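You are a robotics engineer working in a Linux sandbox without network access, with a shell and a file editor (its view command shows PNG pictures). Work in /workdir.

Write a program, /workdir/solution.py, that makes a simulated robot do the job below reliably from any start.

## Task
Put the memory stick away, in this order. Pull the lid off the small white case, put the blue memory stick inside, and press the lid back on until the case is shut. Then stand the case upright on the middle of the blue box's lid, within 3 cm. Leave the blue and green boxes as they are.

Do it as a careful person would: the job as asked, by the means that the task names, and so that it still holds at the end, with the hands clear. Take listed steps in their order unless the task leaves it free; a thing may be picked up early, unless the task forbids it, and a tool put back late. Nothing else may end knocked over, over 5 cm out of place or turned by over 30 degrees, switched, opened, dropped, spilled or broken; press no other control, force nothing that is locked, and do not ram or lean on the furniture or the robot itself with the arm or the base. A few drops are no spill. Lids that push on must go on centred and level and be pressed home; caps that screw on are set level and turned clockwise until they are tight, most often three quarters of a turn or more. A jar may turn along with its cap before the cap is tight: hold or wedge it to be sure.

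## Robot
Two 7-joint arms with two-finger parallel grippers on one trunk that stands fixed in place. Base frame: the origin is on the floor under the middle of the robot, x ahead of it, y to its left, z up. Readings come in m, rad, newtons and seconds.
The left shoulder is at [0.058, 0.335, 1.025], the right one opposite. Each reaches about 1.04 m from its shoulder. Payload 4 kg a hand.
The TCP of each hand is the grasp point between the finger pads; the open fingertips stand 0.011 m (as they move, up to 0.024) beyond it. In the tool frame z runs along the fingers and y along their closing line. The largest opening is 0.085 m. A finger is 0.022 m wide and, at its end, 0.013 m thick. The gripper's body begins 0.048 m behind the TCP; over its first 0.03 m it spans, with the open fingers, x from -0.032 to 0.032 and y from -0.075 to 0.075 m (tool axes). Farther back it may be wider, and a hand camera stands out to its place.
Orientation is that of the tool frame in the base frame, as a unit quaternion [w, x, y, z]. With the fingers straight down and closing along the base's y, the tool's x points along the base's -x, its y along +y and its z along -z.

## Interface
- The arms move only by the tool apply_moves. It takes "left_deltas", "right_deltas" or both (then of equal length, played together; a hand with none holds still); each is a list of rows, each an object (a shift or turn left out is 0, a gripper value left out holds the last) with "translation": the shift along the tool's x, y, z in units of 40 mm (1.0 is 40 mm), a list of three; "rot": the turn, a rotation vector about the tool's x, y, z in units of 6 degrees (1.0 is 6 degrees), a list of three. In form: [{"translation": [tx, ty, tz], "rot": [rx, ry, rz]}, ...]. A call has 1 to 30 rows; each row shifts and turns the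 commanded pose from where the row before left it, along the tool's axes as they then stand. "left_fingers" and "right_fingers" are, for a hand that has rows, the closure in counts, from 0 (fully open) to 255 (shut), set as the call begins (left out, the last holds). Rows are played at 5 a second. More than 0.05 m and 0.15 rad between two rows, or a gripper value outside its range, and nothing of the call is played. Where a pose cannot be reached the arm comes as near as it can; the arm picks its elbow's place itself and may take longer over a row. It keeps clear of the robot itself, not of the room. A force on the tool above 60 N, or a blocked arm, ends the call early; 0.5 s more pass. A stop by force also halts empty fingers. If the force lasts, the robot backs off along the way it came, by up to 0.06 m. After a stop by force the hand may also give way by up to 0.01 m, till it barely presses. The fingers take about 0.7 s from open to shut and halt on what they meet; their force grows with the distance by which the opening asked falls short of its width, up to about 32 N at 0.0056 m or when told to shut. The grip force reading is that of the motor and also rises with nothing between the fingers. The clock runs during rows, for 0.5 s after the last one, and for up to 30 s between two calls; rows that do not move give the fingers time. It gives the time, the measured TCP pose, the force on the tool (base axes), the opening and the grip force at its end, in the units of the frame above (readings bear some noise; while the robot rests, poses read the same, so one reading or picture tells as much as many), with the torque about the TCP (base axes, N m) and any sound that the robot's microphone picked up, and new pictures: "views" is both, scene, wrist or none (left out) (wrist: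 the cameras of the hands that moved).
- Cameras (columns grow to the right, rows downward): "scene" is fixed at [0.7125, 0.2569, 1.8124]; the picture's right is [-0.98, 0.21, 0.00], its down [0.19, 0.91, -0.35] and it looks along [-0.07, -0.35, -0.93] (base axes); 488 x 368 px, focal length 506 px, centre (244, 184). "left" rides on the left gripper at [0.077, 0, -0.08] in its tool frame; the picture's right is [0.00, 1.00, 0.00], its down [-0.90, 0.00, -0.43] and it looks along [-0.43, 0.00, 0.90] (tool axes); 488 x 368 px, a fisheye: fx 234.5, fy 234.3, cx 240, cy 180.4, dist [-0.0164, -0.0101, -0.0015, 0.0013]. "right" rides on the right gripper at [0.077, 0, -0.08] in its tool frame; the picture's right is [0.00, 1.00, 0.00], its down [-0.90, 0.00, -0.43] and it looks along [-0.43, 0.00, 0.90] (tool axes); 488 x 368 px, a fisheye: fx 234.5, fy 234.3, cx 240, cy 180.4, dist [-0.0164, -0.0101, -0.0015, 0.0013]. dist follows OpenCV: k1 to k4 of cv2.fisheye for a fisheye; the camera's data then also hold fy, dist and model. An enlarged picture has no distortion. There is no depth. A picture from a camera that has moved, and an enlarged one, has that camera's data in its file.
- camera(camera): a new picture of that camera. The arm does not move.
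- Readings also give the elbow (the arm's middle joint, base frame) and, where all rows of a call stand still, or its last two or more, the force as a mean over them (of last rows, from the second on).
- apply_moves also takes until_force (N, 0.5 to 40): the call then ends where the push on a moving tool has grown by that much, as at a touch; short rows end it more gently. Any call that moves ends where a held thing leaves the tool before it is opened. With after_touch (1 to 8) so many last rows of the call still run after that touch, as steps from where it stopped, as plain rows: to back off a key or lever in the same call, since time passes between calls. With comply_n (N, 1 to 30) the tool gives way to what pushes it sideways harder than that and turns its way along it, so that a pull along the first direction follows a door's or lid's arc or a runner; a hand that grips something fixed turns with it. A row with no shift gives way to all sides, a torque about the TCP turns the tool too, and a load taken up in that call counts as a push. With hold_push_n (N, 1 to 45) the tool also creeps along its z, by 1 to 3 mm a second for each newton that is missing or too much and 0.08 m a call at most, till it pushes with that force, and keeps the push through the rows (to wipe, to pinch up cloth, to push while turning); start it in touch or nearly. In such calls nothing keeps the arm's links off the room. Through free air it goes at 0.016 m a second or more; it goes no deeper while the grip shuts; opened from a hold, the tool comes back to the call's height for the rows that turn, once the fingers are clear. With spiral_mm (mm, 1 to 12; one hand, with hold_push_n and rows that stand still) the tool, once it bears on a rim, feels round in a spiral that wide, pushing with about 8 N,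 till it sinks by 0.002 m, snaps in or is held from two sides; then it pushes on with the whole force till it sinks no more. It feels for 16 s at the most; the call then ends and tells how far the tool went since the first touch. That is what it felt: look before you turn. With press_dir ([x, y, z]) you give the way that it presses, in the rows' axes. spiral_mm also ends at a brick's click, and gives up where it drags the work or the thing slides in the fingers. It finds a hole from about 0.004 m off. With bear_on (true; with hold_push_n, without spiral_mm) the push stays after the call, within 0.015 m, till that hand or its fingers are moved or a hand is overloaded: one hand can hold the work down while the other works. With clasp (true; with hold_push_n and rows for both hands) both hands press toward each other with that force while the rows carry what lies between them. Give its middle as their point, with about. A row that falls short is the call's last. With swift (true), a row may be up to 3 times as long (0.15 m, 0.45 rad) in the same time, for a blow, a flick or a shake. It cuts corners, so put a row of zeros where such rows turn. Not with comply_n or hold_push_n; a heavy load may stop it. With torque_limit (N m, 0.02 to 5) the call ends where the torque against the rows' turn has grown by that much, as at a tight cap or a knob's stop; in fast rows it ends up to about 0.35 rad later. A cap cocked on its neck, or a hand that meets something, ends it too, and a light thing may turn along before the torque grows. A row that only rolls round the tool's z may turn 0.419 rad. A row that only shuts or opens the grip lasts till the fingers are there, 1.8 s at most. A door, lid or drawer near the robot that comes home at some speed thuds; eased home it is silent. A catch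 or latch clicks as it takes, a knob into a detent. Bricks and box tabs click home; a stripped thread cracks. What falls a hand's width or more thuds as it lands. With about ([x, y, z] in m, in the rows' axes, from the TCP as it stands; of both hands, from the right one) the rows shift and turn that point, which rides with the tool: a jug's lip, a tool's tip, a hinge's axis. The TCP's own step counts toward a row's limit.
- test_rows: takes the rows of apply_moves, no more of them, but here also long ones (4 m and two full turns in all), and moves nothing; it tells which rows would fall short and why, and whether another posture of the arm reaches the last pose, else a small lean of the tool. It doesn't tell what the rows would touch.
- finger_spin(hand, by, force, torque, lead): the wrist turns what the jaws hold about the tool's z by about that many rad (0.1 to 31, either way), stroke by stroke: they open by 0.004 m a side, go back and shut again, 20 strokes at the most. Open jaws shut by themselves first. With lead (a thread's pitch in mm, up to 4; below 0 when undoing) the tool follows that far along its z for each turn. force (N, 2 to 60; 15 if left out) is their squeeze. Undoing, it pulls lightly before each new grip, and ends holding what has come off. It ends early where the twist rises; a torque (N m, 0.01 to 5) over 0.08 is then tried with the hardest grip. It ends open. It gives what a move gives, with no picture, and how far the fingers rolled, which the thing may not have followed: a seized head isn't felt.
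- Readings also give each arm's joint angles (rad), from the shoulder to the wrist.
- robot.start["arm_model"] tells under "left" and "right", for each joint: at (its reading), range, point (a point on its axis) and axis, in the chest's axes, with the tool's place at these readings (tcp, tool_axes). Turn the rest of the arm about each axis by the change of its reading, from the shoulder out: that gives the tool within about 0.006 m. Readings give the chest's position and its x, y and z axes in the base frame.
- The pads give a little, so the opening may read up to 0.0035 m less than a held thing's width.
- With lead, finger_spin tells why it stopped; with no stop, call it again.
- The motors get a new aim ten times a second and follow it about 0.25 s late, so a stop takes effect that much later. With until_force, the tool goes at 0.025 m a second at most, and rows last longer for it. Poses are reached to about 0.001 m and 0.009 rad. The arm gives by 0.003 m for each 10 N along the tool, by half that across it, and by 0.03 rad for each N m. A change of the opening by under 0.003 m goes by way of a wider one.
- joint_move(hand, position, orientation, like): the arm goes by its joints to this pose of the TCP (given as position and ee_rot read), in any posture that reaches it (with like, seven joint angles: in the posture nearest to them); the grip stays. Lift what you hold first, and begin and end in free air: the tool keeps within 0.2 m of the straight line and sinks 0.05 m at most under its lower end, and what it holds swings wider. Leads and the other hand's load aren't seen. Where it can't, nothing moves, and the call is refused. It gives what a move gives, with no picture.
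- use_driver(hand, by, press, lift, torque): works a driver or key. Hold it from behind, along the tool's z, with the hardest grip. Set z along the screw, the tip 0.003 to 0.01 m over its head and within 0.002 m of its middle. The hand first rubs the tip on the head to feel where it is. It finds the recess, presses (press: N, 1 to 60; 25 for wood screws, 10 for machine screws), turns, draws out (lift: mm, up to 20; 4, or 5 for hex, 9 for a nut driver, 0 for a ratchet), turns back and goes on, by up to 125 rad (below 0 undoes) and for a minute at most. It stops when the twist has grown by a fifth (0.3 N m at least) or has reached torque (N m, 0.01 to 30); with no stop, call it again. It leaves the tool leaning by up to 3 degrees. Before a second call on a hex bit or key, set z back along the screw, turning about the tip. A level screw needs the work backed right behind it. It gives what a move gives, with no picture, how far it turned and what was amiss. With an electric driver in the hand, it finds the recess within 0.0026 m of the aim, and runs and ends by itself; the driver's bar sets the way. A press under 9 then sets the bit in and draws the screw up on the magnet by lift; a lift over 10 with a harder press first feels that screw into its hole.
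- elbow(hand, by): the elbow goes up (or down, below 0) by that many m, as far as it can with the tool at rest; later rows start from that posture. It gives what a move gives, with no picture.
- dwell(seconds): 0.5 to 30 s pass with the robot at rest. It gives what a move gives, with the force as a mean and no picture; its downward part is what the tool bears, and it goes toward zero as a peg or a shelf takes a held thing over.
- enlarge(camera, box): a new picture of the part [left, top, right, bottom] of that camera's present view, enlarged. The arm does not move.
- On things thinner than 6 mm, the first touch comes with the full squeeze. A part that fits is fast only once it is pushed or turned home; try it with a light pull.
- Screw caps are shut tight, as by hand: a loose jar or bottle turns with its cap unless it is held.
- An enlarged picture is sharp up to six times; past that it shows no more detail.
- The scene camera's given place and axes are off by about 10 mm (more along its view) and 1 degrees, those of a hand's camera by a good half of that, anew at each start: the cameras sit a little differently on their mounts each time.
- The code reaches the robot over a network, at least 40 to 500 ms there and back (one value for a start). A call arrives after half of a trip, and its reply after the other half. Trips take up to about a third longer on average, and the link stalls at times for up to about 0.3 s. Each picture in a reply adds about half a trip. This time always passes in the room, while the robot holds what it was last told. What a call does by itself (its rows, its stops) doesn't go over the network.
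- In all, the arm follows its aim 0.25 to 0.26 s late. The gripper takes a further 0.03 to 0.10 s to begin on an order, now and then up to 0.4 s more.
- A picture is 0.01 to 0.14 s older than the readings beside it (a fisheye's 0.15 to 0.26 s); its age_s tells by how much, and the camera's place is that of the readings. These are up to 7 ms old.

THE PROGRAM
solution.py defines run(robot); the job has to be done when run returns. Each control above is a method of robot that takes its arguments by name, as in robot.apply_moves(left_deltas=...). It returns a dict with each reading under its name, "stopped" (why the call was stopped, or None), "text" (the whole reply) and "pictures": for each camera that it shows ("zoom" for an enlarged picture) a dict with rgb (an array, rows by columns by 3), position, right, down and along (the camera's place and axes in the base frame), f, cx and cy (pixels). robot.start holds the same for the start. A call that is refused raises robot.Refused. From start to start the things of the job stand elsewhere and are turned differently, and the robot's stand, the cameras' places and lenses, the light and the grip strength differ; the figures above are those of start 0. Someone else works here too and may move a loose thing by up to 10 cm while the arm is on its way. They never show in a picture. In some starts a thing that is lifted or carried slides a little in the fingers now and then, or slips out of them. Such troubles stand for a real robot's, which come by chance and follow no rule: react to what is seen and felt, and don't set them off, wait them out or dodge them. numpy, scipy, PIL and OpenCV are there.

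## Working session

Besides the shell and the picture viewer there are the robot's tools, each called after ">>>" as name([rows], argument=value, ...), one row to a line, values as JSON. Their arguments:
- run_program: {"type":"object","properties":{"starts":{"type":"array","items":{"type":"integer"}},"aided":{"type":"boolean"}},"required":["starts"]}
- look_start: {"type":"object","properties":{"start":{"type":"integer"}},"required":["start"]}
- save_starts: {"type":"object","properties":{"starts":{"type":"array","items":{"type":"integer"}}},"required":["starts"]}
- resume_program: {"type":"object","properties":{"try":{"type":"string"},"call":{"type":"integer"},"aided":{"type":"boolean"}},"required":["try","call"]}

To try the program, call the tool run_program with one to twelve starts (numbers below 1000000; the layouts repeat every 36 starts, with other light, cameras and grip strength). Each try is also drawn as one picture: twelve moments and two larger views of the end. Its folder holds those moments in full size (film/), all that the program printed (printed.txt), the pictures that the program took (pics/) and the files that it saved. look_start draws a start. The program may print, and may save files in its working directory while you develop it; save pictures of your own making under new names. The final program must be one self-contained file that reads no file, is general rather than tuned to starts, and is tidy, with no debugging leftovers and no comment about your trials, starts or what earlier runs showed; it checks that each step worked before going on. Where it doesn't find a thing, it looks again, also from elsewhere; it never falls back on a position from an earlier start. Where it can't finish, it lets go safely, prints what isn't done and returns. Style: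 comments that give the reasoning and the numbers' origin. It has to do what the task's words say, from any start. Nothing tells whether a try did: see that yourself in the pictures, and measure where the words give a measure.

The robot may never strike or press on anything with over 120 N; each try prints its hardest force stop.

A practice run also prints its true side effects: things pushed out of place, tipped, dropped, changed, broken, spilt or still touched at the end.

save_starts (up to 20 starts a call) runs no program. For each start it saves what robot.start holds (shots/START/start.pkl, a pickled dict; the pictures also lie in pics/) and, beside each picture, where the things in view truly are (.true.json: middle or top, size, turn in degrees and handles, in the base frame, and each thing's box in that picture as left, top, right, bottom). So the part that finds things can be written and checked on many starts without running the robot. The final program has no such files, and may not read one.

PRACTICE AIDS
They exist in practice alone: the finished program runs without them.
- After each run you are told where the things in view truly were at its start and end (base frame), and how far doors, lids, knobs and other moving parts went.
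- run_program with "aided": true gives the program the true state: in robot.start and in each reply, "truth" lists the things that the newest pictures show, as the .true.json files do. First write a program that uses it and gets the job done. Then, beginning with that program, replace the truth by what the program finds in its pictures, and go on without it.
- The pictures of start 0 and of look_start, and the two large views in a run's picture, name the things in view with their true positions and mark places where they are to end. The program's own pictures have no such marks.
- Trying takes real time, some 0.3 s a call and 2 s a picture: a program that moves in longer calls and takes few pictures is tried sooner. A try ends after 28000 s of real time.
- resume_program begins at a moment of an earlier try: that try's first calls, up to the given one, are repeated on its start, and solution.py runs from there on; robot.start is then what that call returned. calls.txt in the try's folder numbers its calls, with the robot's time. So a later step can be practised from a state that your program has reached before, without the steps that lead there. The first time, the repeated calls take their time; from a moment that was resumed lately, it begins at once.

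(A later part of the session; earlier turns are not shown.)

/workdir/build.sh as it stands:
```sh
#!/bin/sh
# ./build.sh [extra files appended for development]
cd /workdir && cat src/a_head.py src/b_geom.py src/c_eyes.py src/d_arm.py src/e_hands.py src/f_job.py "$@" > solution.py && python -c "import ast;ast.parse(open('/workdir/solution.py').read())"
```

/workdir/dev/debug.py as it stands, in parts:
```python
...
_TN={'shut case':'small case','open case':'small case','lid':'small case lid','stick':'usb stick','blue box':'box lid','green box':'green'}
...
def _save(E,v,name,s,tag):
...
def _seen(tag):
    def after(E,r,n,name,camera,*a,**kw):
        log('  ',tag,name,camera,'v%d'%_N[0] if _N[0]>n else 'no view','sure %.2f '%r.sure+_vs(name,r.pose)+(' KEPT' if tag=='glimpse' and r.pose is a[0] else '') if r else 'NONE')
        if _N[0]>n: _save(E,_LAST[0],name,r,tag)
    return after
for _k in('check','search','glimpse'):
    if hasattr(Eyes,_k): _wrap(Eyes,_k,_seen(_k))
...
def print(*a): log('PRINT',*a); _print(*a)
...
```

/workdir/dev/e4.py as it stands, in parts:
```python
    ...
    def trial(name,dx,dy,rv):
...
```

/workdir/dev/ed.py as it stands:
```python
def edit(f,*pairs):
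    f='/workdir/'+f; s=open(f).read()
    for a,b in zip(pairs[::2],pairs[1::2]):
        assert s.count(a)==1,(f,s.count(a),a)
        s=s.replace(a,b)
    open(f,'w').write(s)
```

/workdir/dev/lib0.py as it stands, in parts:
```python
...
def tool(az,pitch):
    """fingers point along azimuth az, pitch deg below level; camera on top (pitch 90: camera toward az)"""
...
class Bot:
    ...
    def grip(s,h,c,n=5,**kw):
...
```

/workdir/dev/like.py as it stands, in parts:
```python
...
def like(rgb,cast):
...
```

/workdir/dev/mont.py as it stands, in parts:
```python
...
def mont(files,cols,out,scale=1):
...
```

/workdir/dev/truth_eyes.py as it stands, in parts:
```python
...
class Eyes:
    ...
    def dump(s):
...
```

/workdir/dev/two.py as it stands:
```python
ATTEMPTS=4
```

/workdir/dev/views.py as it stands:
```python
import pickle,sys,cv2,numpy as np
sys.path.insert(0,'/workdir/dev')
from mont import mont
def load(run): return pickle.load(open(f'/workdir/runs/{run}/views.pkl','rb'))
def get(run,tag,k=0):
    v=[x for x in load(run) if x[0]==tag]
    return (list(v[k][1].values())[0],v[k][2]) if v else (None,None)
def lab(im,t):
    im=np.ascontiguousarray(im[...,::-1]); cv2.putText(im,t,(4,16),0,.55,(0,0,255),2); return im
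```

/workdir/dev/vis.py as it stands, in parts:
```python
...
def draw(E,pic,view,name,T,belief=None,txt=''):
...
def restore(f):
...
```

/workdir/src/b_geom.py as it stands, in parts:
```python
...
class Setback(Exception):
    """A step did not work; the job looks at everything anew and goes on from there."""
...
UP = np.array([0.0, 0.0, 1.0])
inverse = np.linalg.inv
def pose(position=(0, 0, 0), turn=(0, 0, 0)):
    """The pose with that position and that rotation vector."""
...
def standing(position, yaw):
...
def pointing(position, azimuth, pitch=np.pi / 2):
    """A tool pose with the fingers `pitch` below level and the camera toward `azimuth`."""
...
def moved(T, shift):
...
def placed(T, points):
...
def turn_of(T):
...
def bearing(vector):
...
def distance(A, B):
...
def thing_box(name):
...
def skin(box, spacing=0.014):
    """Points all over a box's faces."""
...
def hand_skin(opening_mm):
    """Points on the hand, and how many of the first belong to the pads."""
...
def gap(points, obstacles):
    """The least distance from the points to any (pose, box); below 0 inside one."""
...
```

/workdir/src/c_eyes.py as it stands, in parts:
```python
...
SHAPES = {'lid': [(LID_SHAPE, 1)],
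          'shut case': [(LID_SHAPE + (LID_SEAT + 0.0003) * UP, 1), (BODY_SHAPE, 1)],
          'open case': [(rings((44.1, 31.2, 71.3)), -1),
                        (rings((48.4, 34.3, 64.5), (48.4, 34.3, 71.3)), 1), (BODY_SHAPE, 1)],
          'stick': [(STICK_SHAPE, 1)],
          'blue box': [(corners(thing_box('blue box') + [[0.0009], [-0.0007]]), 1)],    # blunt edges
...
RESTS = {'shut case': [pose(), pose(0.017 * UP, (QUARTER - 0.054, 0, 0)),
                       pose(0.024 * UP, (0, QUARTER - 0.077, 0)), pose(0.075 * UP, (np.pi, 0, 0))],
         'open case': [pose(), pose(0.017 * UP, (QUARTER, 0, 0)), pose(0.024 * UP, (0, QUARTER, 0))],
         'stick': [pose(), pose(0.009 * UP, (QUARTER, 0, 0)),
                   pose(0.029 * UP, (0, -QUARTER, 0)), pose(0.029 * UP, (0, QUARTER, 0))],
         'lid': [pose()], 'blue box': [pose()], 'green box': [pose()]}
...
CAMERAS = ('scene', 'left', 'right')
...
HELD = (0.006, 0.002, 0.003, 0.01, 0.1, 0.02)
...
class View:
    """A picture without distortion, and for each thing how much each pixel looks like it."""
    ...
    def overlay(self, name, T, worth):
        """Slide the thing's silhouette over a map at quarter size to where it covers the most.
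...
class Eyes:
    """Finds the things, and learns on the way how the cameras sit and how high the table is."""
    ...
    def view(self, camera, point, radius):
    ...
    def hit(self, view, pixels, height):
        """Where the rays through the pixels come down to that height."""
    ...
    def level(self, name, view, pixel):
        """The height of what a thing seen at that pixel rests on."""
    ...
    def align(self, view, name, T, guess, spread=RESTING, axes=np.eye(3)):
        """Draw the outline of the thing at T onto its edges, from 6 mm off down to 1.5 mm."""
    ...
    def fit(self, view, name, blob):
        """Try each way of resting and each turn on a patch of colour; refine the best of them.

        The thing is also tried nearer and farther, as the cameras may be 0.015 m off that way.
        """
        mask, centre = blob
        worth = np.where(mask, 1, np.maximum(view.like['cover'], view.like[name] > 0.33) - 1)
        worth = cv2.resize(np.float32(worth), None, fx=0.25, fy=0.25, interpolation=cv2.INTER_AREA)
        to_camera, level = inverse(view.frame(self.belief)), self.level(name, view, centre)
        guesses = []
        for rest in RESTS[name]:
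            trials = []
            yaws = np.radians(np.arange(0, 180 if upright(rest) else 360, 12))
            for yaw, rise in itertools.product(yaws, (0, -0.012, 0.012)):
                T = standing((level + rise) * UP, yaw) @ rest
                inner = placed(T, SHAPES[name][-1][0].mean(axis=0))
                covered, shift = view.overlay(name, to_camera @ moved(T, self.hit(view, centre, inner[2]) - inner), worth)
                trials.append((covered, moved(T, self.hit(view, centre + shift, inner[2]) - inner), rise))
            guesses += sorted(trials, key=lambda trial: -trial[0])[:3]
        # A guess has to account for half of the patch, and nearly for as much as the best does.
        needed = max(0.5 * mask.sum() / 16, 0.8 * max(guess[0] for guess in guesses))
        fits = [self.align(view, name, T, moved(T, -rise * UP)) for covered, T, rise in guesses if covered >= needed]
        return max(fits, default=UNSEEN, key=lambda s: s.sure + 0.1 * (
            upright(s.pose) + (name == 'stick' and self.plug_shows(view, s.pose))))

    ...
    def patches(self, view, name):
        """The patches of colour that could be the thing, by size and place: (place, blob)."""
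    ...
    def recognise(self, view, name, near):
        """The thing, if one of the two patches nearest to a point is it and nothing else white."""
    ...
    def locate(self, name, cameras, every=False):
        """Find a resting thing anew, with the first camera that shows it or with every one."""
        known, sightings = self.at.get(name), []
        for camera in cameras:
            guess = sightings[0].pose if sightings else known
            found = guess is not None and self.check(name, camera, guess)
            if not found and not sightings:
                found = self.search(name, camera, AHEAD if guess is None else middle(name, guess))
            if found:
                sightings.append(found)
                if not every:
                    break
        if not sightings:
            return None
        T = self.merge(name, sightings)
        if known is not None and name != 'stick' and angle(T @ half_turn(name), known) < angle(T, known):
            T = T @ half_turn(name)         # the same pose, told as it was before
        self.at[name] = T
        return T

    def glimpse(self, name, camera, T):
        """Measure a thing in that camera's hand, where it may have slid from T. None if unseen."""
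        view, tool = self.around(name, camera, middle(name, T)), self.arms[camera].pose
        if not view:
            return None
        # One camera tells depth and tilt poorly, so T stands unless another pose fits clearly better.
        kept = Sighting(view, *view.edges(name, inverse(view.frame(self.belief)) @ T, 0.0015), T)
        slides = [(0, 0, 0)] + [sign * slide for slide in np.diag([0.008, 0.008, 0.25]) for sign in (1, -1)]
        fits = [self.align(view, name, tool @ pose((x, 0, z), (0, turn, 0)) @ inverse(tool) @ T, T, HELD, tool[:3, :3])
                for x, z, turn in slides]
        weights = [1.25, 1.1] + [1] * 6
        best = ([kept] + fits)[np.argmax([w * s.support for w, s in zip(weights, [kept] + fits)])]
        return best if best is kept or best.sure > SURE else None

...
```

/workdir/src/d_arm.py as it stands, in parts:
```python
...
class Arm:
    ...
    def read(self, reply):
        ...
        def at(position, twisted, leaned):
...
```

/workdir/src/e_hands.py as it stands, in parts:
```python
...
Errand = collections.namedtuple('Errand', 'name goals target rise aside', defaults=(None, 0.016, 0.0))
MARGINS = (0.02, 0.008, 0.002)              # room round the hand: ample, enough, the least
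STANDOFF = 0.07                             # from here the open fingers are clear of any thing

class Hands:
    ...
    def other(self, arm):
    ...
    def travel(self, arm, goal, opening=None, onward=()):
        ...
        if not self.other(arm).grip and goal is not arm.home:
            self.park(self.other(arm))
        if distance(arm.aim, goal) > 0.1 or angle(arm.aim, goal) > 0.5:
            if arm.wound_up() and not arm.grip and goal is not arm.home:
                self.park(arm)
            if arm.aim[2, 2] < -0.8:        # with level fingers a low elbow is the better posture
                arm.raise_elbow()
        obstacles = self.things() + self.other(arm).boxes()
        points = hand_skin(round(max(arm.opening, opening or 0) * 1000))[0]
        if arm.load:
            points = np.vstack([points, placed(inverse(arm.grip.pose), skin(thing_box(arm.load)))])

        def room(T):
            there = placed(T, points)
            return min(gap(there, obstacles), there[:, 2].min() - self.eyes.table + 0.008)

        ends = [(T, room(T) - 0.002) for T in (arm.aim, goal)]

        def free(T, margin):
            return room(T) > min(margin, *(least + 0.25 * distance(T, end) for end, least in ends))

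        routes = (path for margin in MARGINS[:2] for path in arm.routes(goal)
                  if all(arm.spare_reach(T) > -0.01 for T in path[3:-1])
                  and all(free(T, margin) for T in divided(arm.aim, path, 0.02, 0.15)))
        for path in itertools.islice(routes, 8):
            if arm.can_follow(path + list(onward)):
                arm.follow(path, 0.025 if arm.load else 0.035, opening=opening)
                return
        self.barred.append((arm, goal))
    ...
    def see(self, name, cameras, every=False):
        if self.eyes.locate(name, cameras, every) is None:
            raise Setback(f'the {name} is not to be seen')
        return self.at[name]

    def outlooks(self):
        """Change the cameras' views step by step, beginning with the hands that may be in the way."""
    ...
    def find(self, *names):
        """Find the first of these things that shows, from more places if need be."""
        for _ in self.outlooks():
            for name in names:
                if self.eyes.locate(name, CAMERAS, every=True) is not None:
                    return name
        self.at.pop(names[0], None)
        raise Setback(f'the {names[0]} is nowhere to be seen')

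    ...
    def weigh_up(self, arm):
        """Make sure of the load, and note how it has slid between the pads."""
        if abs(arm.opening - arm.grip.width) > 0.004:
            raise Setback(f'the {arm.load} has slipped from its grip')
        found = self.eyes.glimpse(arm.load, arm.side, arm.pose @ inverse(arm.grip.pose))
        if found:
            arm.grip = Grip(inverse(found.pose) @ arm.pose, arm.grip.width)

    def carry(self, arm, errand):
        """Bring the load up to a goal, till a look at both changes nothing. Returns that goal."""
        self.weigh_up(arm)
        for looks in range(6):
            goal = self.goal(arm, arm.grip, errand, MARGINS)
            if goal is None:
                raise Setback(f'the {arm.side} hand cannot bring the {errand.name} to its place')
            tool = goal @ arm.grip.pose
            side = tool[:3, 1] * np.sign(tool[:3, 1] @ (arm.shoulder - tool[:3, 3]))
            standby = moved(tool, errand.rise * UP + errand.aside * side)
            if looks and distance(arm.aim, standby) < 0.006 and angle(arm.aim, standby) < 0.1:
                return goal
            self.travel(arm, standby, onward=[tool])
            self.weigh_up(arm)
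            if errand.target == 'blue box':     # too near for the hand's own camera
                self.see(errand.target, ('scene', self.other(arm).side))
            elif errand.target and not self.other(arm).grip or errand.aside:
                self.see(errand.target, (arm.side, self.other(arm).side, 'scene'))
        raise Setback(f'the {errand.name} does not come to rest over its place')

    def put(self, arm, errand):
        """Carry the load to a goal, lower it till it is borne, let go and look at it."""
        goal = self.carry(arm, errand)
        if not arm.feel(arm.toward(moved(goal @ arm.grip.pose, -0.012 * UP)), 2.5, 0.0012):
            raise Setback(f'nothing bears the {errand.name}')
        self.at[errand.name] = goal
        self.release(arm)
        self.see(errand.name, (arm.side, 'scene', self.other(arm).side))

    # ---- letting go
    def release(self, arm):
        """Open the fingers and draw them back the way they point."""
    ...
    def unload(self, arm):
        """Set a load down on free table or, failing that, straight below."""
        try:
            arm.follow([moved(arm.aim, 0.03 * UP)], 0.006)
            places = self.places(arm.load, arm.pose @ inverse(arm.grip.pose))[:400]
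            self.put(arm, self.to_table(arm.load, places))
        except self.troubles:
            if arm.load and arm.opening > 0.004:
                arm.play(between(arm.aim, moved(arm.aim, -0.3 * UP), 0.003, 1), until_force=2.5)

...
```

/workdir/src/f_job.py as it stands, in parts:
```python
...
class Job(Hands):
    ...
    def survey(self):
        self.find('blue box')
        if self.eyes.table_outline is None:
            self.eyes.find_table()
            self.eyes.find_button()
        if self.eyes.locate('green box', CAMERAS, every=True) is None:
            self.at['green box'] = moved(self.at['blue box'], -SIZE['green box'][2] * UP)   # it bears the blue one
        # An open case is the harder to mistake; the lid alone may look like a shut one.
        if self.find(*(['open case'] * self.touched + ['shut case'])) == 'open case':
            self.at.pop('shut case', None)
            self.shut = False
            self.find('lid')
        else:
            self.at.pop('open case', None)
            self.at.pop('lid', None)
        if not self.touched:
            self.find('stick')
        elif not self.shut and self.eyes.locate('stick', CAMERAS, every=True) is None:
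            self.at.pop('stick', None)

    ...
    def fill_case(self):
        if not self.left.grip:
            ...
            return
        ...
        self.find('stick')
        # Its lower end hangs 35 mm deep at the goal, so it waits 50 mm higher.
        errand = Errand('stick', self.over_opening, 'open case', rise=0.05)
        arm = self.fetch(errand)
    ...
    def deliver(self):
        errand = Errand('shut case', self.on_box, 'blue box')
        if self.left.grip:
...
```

```bash
cd /workdir/runs; python ../dev/mont.py ../dev/m1.png 4 0.7 019_start17/v101.jpg 019_start17/v102.jpg 019_start17/v103.jpg 019_start17/v104.jpg 019_start17/v120.jpg 019_start19/v060.jpg 019_start19/v061.jpg 019_start19/v062.jpg; grep -B12 -A14 -m1 "Setback" 019_start4/log.txt | grep -v "MERGE\|box" | cut -c1-165; grep -h "glimpse" 01[89]_*/log.txt | grep -c NONE;  grep -h "glimpse" 01[89]_*/log.txt | wc -l
```

```text
[89 116s]    check shut case scene v47 sure 0.75 [0.585 0.024] z0.785 yaw 107 tilt 0 ERR [ 0.5 -1.3 -0.5] 0.0 (true tilt 0)
[90 116s]    check shut case left v48 sure 0.78 [0.585 0.026] z0.785 yaw 107 tilt 0 ERR [ 0.   0.8 -0.5] 0.4 (true tilt 0)
[92 120s]    check shut case right v49 sure 1.00 [0.585 0.026] z0.785 yaw 107 tilt 0 ERR [ 0.4  0.6 -0.4] 0.4 (true tilt 0)
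[94 123s]    check shut case right v50 sure 1.00 [0.585 0.026] z0.785 yaw 108 tilt 0 ERR [ 0.2  0.6 -0.4] 0.5 (true tilt 0)
[96 125s]    check shut case right v51 sure 1.00 [0.585 0.025] z0.785 yaw 108 tilt 0 ERR [ 1.1  0.3 -0.4] 0.5 (true tilt 0)
[98 126s]    check shut case right v52 sure 0.94 [0.586 0.026] z0.785 yaw 108 tilt 0 ERR [ 1.2 -0.1  0.6] 0.6 (true tilt 0)
[98 126s]  grasped True 0.0414 [0.2 0.8 1.2]
[99 130s] ['heard: pop']
[100 130s]    glimpse lid right v53 sure 0.84 [0.587 0.026] z0.871 yaw 108 tilt 0 ERR [ 0.6  0.2 -0.3] 0.6 (true tilt 0) KEPT
[101 133s]  elbow right [-1.1  0.9 -1.2] [42, 52, 19, 54, -16, 76, -98] [ 0.31 -0.11  1.28]
[103 140s] STOPPED stopped in row 22 (right hand): the held thing left the tool; the commanded pose is now the measured one
[104 141s] PRINT Setback: the right arm stopped: stopped in row 22 (right hand): the held thing left the tool; the commanded pose is now the measured one.
[104 141s] let_go ====================
[111 152s]  elbow right [ 0.2  0.8 -1.2] [34, 47, 19, 63, -15, 72, -89] [ 0.32 -0.16  1.31]
[113 160s]  travel right [ 0.56 -0.34  1.15] az 50 pitch 45 err [0.8 0.  1.2] tw 51 [-39, 14, -17, 89, -42, 69, 86] [ 0.13 -0.4   1.43]
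[115 165s]  travel left [0.56 0.34 1.15] az -50 pitch 45 err [1.7 3.6 2.6] tw -51 [-71, 25, -66, 87, -18, 60, 68] [0.11 0.5  1.4 ]
[115 165s] survey ====================
[122 165s]    check open case scene v60 sure 1.00 [0.585 0.025] z0.785 yaw 107 tilt 0 ERR [0.2 0.5 0.8] 0.2 (true tilt 0)
2
216
```

View /workdir/dev/m1.png

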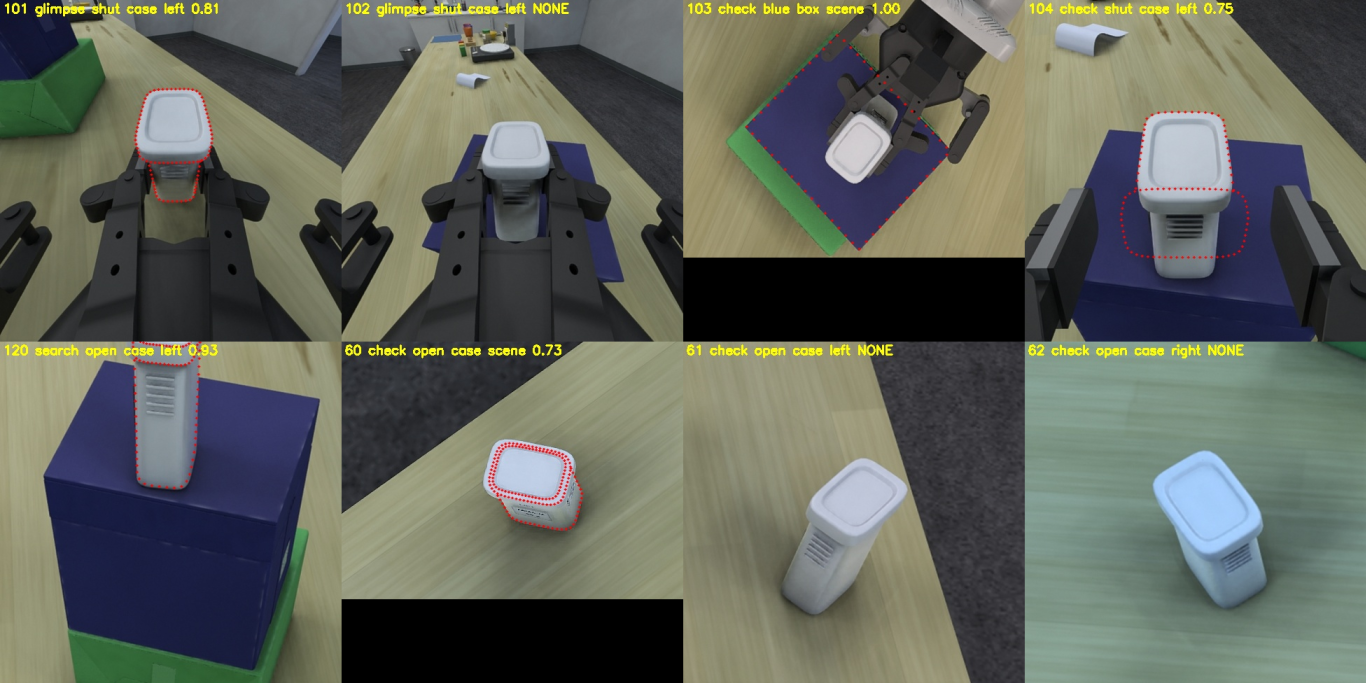

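```bash
cd /workdir/dev && python - <<'EOF'
from ed import edit
edit('src/c_eyes.py',
'''        slides = [(0, 0, 0)] + [sign * slide for slide in np.diag([0.008, 0.008, 0.25]) for sign in (1, -1)]
        fits = [self.align(view, name, tool @ pose((x, 0, z), (0, turn, 0)) @ inverse(tool) @ T, T, HELD, tool[:3, :3])
                for x, z, turn in slides]
        weights = [1.25, 1.1] + [1] * 6
        best = ([kept] + fits)[np.argmax([w * s.support for w, s in zip(weights, [kept] + fits)])]
''','''        down = -tool[2, :3] * (1, 0, 1)
        slides = [pose(sag * down, (0, turn, 0)) for sag in (0, 0.009, 0.018) for turn in (0, 0.3, -0.3)]
        slides += [pose(across * np.cross(down, (0, 1, 0))) for across in (0.008, -0.008)]
        fits = [self.align(view, name, tool @ slide @ inverse(tool) @ T, T, HELD, tool[:3, :3]) for slide in slides]
        weights = [1.25, 1.1] + [1] * (len(fits) - 1)
        best = max(zip(weights, [kept] + fits), key=lambda fit: fit[0] * fit[1].support)[1]
''',
'''                T = standing((level + rise) * UP, yaw) @ rest
                inner = placed(T, SHAPES[name][-1][0].mean(axis=0))
                covered, shift = view.overlay(name, to_camera @ moved(T, self.hit(view, centre, inner[2]) - inner), worth)
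                trials.append((covered, moved(T, self.hit(view, centre + shift, inner[2]) - inner), rise))
            guesses += sorted(trials, key=lambda trial: -trial[0])[:3]
''','''                trials.append(slid(standing((level + rise) * UP, yaw) @ rest, rise, centre))
            # Seen from near by, a silhouette changes as it slides; so the best slide once more.
            trials = [slid(*trial[1:]) for trial in sorted(trials, key=lambda trial: -trial[0])[:12]]
            guesses += sorted(trials, key=lambda trial: -trial[0])[:3]
''',
'''        guesses = []
        for rest in RESTS[name]:
''','''
        def slid(T, rise, pixel):
            inner = placed(T, SHAPES[name][-1][0].mean(axis=0))
            covered, shift = view.overlay(name, to_camera @ moved(T, self.hit(view, pixel, inner[2]) - inner), worth)
            return covered, moved(T, self.hit(view, pixel + shift, inner[2]) - inner), rise, pixel + shift

        guesses = []
        for rest in RESTS[name]:
''',
"for covered, T, rise in guesses if","for covered, T, rise, _ in guesses if",
'''        """Find a resting thing anew, with the first camera that shows it or with every one."""
''','''        """Find a resting thing anew, with the first camera that shows it or with every one.

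        Returns the weight of the evidence: 0 if it is unseen, up to 1 for each camera.
        """
''',
'''        if not sightings:
            return None
        T = self.merge''','''        if not sightings:
            return 0
        T = self.merge''',
'''        self.at[name] = T
        return T
''','''        self.at[name] = T
        return sum(s.sure ** 3 for s in sightings)
''')
edit('src/e_hands.py',
"        if self.eyes.locate(name, cameras, every) is None:","        if not self.eyes.locate(name, cameras, every):",
'''        """Find the first of these things that shows, from more places if need be."""
        for _ in self.outlooks():
            for name in names:
                if self.eyes.locate(name, CAMERAS, every=True) is not None:
                    return name
        self.at.pop(names[0], None)
''','''        """Find a thing, from more places if need be. Of several names, the best fitting one holds."""
        for _ in self.outlooks():
            evidence = {name: self.eyes.locate(name, CAMERAS, every=True) for name in names}
            best = max(names, key=evidence.get)
            if evidence[best]:
                for name in set(names) - {best}:
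                    self.at.pop(name, None)
                return best
''',
'''        points = hand_skin(round(max(arm.opening, opening or 0) * 1000))[0]
        if arm.load:
            points = np.vstack([points, placed(inverse(arm.grip.pose), skin(thing_box(arm.load)))])

        def room(T):
            there = placed(T, points)
            return min(gap(there, obstacles), there[:, 2].min() - self.eyes.table + 0.008)

        ends = [(T, room(T) - 0.002) for T in (arm.aim, goal)]

        def free(T, margin):
            return room(T) > min(margin, *(least + 0.25 * distance(T, end) for end, least in ends))
''','''        hand = hand_skin(round(max(arm.opening, opening or 0) * 1000))[0]
        load = placed(inverse(arm.grip.pose), skin(thing_box(arm.load))) if arm.load else hand[:0]

        def room(T):
            """Round hand and load, and round the load should it slide down between the pads."""
            there = placed(T, np.vstack([hand, load]))
            return np.array([min(gap(there, obstacles), there[:, 2].min() - self.eyes.table + 0.008),
                             gap(placed(T, load) - SAG * UP, obstacles)])

        ends = [(T, room(T) - 0.002) for T in (arm.aim, goal)]

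        def free(T, margin):
            near_ends = np.min([least + 0.25 * distance(T, end) for end, least in ends], axis=0)
            return (room(T) > np.minimum(margin, near_ends)).all()
''',
"STANDOFF = 0.07 ","SAG = 0.02                                  # the case can slide that far before its lid meets the pads\nSTANDOFF = 0.07 ",
'''            if goal is None:
                raise Setback(f'the {arm.side} hand cannot bring''','''            if goal is None and self.other(arm).grip:
                self.release(self.other(arm))
                goal = self.goal(arm, arm.grip, errand, MARGINS)
            if goal is None:
                raise Setback(f'the {arm.side} hand cannot bring''',
"arm.pose @ inverse(arm.grip.pose))[:400]","arm.pose @ inverse(arm.grip.pose))",
"        self.see(errand.name, (arm.side, 'scene', self.other(arm).side))\n","        self.see(errand.name, (arm.side, 'scene', self.other(arm).side), every=True)\n")
edit('src/f_job.py',
"arm.pose @ inverse(arm.grip.pose))[:400]","arm.pose @ inverse(arm.grip.pose))",
"if self.eyes.locate('green box', CAMERAS, every=True) is None:","if not self.eyes.locate('green box', CAMERAS, every=True):",
'''        # An open case is the harder to mistake; the lid alone may look like a shut one.
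        if self.find(*(['open case'] * self.touched + ['shut case'])) == 'open case':
            self.at.pop('shut case', None)
            self.shut = False
            self.find('lid')
        else:
            self.at.pop('open case', None)
''','''        if self.find('shut case', *['open case'] * self.touched) == 'open case':
            self.shut = False
            self.find('lid')
        else:
''',
"elif not self.shut and self.eyes.locate('stick', CAMERAS, every=True) is None:","elif not self.shut and not self.eyes.locate('stick', CAMERAS, every=True):",
'''so it waits 50 mm higher.
        errand = Errand('stick', self.over_opening, 'open case', rise=0.05)''','''so it waits 50 mm higher, and more in case it slides.
        errand = Errand('stick', self.over_opening, 'open case', rise=0.05 + SAG)''',
"Errand('shut case', self.on_box, 'blue box')","Errand('shut case', self.on_box, 'blue box', rise=0.016 + SAG)")
EOF
cat > t10.py <<'EOF'
from vis import *
import time
exec(open('/workdir/src/d_arm.py').read())
E,v,pic=restore('019_start17/v104.pkl'); t=time.time()
s=E.recognise(v,'shut case',np.array([.86,-.049,1.01])); print(time.time()-t,s and (s.sure,s.pose[:3,3],s.pose[2,2]))
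E,v,pic=restore('019_start17/v102.pkl')
class A: pass
a=A(); a.pose=moved(pointing((.858,-.036,1.028),np.radians(-60),np.radians(17)),(0,.0037,.0061)); E.arms={'left':a}; E.around=lambda *k:v
T=a.pose@inverse(pointing((-.012,0,.036),0,np.radians(17))); t=time.time()
s=E.glimpse('shut case','left',T); print(time.time()-t,s and (s.sure,s.pose[:3,3]-T[:3,3],np.degrees(np.arccos(s.pose[2,2])),s.pose[:3,3]))
EOF
python t10.py; cat t7.py | head -20
```

```text
2.21901798248291 (np.float64(0.7307692307692307), array([ 0.88782569, -0.08134217,  0.99309135]), np.float64(0.053974123777576315))
0.3675422668457031 None
from vis import *
import types,time
M=pickle.load(open('mounts.pkl','rb'))
MOUNT=pose((0.077,0,-0.08)); a=np.arcsin(.43); MOUNT[:3,:3]=np.column_stack([(0,1,0),(-np.cos(a),0,-np.sin(a)),(-np.sin(a),0,np.cos(a))])
ims=[]
tests=[t.split('/') for t in sys.argv[1].split(',')]
for run,b in M.items():
    L=load(run); cs=casts(L); out=run[4:].ljust(8)
    E=Eyes.__new__(Eyes); E.belief=b; E.certainty=np.eye(19)*1e5; E.at={}
    for tag,name in tests:
        v=[x for x in L if x[0].startswith(tag) and x[0].endswith('zoom')]
        if not v: continue
        t,p,tr=v[-1]; cam=t.split(':')[1]; pic=p['zoom']; view=View(pic,cam,cs[cam]); tool=view.stated@inverse(MOUNT)
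        E.around=lambda *a:view; E.arms={cam:types.SimpleNamespace(pose=tool)}
        t=tr[TN[name]]
        if name=='stick' and np.linalg.norm(tool[:3,3]-t['centre'])>.04: continue
        if name=='open case':
            T=E.at[name]=tpose(tr,name)
            try: r=E.stick_inside(cam)
            except Setback: r='unseen'
```

```bash
cd /workdir/dev && cat > t10.py <<'EOF'
from vis import *
ims=[]
E,v,pic=restore('019_start17/v104.pkl'); name='shut case'
T=standing((.852,-.02,.976),np.radians(120)); s=E.align(v,name,T,T); print('true',s.sure,s.pose[:3,3]); ims+=[draw(E,pic,v,name,s.pose,txt='%.2f'%s.sure),cv2.cvtColor(np.uint8(255*v.like[name]),8),cv2.cvtColor(np.uint8(255*v.like['cover']),8)]
print([(np.round(p,3),b[1],b[0].sum(),E.level(name,v,b[1])) for p,b in E.patches(v,name)])
E,v,pic=restore('019_start17/v102.pkl')
for z in (.976,.98,.985):
    s=E.align(v,name,moved(T,(z-.976)*UP),moved(T,(z-.976)*UP),HELD,pointing((0,0,0),-1.05,.3)[:3,:3]); print(s.sure,s.support,s.pose[:3,3],np.degrees(np.arccos(s.pose[2,2])))
ims+=[draw(E,pic,v,name,s.pose,txt='%.2f'%s.sure),cv2.cvtColor(np.uint8(255*v.like[name]),8),cv2.cvtColor(np.uint8(255*v.like['cover']),8)]
mont(ims,3,'m1.png',.8)
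EOF
python t10.py
```

```text
true 1.0 [ 0.85230783 -0.01907644  0.976     ]
[(array([ 0.867, -0.045,  1.014]), array([228.32276202, 227.35346516]), np.int64(15829), np.float64(0.9760913462382416))]
0.628415300546448 5.7348113 [ 0.85385881 -0.02321235  0.98089758] 4.645580620252419
0.6557377049180327 6.192933 [ 0.85378074 -0.02311262  0.98148616] 4.578141205053885
1.0 12.946854 [ 0.85303755 -0.02200065  0.98250751] 7.768737214165033
```

View /workdir/dev/m1.png

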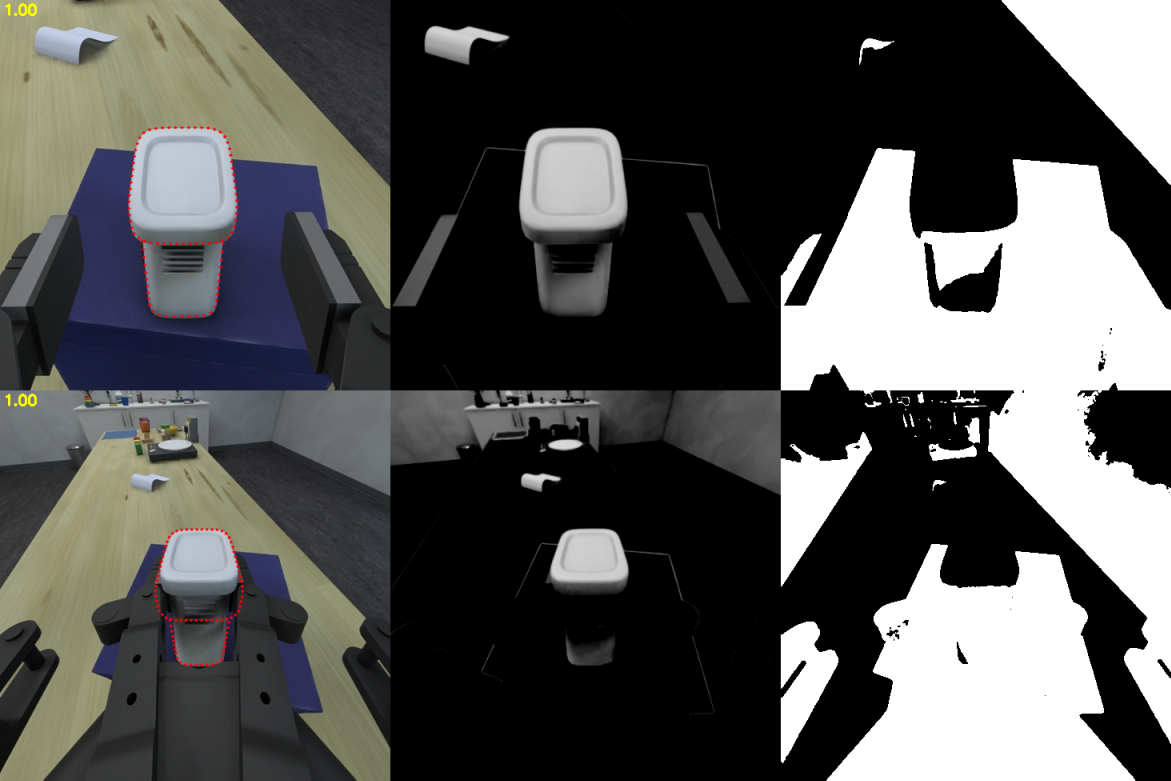

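```bash
cd /workdir/dev && cat > t10.py <<'EOF'
from vis import *
name='shut case'
E,v,pic=restore('019_start17/v102.pkl')
MOUNT=pose((0.077,0,-0.08)); a=np.arcsin(.43); MOUNT[:3,:3]=np.column_stack([(0,1,0),(-np.cos(a),0,-np.sin(a)),(-np.sin(a),0,np.cos(a))])
tool=v.stated@inverse(MOUNT); print(tool[:3,3])
T=tool@inverse(pointing((-.012,0,.036),0,np.radians(17)))
R=[]
for x,z,t in itertools.product((0,-.01,-.02),(-.01,0,.01),(-.6,-.3,0,.3,.6)):
    S=tool@pose((x,0,z),(0,t,0))@inverse(tool)@T
    for g in (T,S):
        s=E.align(v,name,S,g,HELD,tool[:3,:3]); D=inverse(tool)@s.pose@inverse(T)@tool
        R.append((s.support,s.sure,(x,z,t),g is T,np.round(D[:3,3]*1000),np.round(turn_of(D),2),s))
R.sort(key=lambda r:-r[0])
for r in R[:14]: print(*r[:-1])
mont([draw(E,pic,v,name,r[-1].pose) for r in R[:3]],3,'m1.png',.8)
E,v,pic=restore('019_start17/v104.pkl')
ov=View.overlay
al=Eyes.align
def al2(s,view,name,T,*a): r=al(s,view,name,T,*a); print(np.round(T[:3,3],3),round(np.degrees(bearing(T[:3,0]))),round(T[2,2],1),'->',round(r.sure,2),np.round(r.pose[:3,3],3)); return r
Eyes.align=al2
E.fit(v,name,list(E.patches(v,name))[0][1])
EOF
python t10.py
```

```text
[ 0.85805364 -0.03214425  1.03308674]
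19.860695 0.9230769230769231 (-0.01, -0.01, -0.6) False [-14.  -0.  -9.] [-0.   -0.44 -0.  ]
19.718885 0.9230769230769231 (-0.02, -0.01, -0.6) False [-14.  -0.  -8.] [-0.   -0.43 -0.  ]
19.713696 0.8987341772151899 (0, -0.01, -0.3) False [-15.  -1.  -7.] [ 0.   -0.42  0.  ]
19.403736 0.8860759493670886 (-0.01, -0.01, -0.3) False [-15.  -1.  -7.] [-0.   -0.42  0.  ]
19.387348 0.8860759493670886 (-0.01, 0, -0.6) False [-15.  -0.  -7.] [ 0.   -0.43  0.  ]
19.139389 0.8734177215189873 (-0.02, 0, -0.6) False [-15.  -1.  -7.] [-0.   -0.43  0.  ]
18.63504 1.0 (-0.02, -0.01, -0.3) False [-17.  -1.  -9.] [ 0.   -0.33  0.  ]
16.832546 0.8450704225352113 (-0.02, 0, -0.3) False [-17.  -1.  -4.] [ 0.   -0.4   0.01]
16.333426 0.8169014084507042 (-0.01, 0, -0.3) False [-17.  -1.  -4.] [ 0.   -0.39  0.  ]
11.457195 0.6507936507936508 (0, -0.01, -0.6) False [-10.  -0.  -5.] [-0.   -0.61 -0.  ]
11.080825 0.6065573770491803 (-0.02, 0.01, -0.3) False [-25.   1.   8.] [ 0.   -0.31  0.01]
10.060358 0.6481481481481481 (-0.02, 0.01, -0.6) False [-17.  -1.  -0.] [ 0.   -0.47  0.  ]
9.872344 0.6363636363636364 (-0.01, 0.01, -0.6) False [-16.  -0.   2.] [ 0.   -0.54  0.  ]
8.868902 0.484375 (-0.02, 0, -0.3) True [-17.  -0.   5.] [ 0.   -0.18 -0.  ]
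[ 0.863 -0.034  0.964] 48 1.0 -> 0.43 [ 0.855 -0.024  0.976]
[ 0.851 -0.022  0.976] 168 1.0 -> 0.47 [ 0.853 -0.022  0.976]
[ 0.851 -0.022  0.976] 0 1.0 -> 0.41 [ 0.853 -0.022  0.976]
[ 0.91  -0.025  0.993] -48 0.1 -> 0.64 [ 0.916 -0.032  0.993]
[ 0.885 -0.072  1.005] -144 0.1 -> 0.73 [ 0.888 -0.081  0.993]
[ 0.896 -0.008  1.005] -36 0.1 -> 0.27 [ 0.908 -0.021  0.993]
[ 0.808 -0.037  1.012] 0 0.1 -> 0.62 [ 0.808 -0.054  1.   ]
[ 0.811 -0.047  1.012] 12 0.1 -> 0.56 [ 0.817 -0.063  1.   ]
[ 0.887 -0.046  1.012] 168 0.1 -> 0.26 [ 0.886 -0.052  1.   ]
[ 0.864 -0.039  1.039] 36 -1.0 -> 0.58 [ 0.858 -0.029  1.051]
[ 0.864 -0.039  1.039] -144 -1.0 -> 0.58 [ 0.858 -0.029  1.051]
[ 0.864 -0.039  1.039] 24 -1.0 -> 0.57 [ 0.858 -0.029  1.051]
```

View /workdir/dev/m1.png

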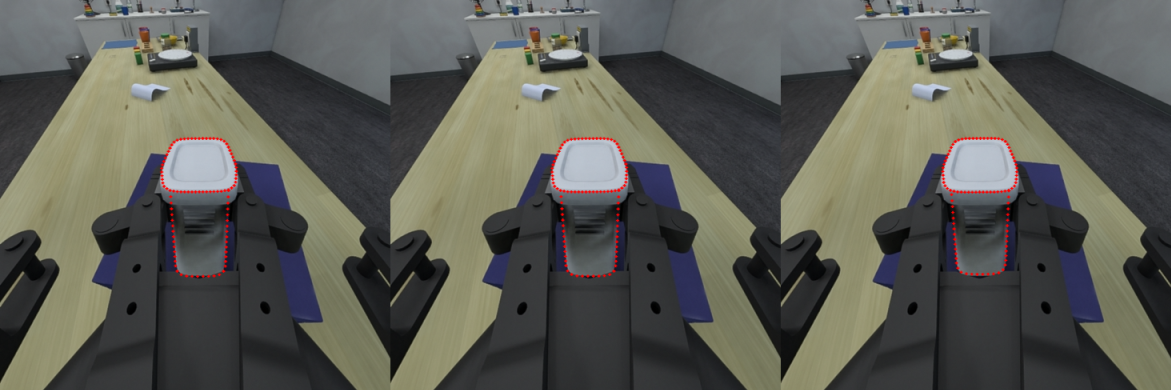

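```bash
cd /workdir/dev && python - <<'EOF'
from ed import edit
edit('src/c_eyes.py',
'''        slides = [pose(sag * down, (0, turn, 0)) for sag in (0, 0.009, 0.018) for turn in (0, 0.3, -0.3)]
        slides += [pose(across * np.cross(down, (0, 1, 0))) for across in (0.008, -0.008)]
        fits = [self.align(view, name, tool @ slide @ inverse(tool) @ T, T, HELD, tool[:3, :3]) for slide in slides]
''','''        guesses = [tool @ pose(sag * down + across * np.cross(down, (0, 1, 0)), (0, turn, 0)) @ inverse(tool) @ T
                   for sag in (0, 0.008, 0.016) for across in (0, 0.008, -0.008) for turn in (0, 0.35, -0.35)]
        fits = [self.align(view, name, guess, guess, HELD, tool[:3, :3]) for guess in guesses]
''',
"np.where(mask, 1, np.maximum(view.like['cover'], view.like[name] > 0.33) - 1)","np.where(mask, 1, 0.75 * np.maximum(view.like['cover'], view.like[name] > 0.33) - 1)")
edit('dev/debug.py',"        if _N[0]>n: _save(E,_LAST[0],name,r,tag)\n","""        if _N[0]>n: _save(E,_LAST[0],name,r,tag)
        if _N[0]>n and tag=='glimpse': v=_LAST[0]; _pickle.dump((v.pic,v.cam,v.cast,E.belief,E.certainty,name,a[0],E.arms[camera].pose,_TR.get(_TN[name])),open('g%03d.pkl'%v.n,'wb'))
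""")
EOF
cat > t10.py <<'EOF'
from vis import *
import time,types
name='shut case'
E,v,pic=restore('019_start17/v104.pkl'); t=time.time()
s=E.recognise(v,'shut case',np.array([.86,-.049,1.01])); print(time.time()-t,s and (s.sure,s.pose[:3,3],s.pose[2,2]))
E,v,pic=restore('019_start17/v102.pkl')
MOUNT=pose((0.077,0,-0.08)); a=np.arcsin(.43); MOUNT[:3,:3]=np.column_stack([(0,1,0),(-np.cos(a),0,-np.sin(a)),(-np.sin(a),0,np.cos(a))])
tool=v.stated@inverse(MOUNT); E.arms={'left':types.SimpleNamespace(pose=tool)}; E.around=lambda *k:v
T=tool@inverse(pointing((-.012,0,.036),0,np.radians(17))); t=time.time()
s=E.glimpse('shut case','left',T); print(time.time()-t,s and (s.sure,s.pose[:3,3]-T[:3,3],np.degrees(np.arccos(s.pose[2,2])),s.pose[:3,3]))
EOF
python t10.py; cd ..; ./build.sh dev/two.py dev/debug.py
```

```text
1.3205559253692627 None
0.8845844268798828 (np.float64(0.8987341772151899), array([-0.01307344,  0.02377052, -0.0144064 ]), np.float64(23.498602095692124), array([ 0.85098308, -0.01930793,  0.98283978]))
```

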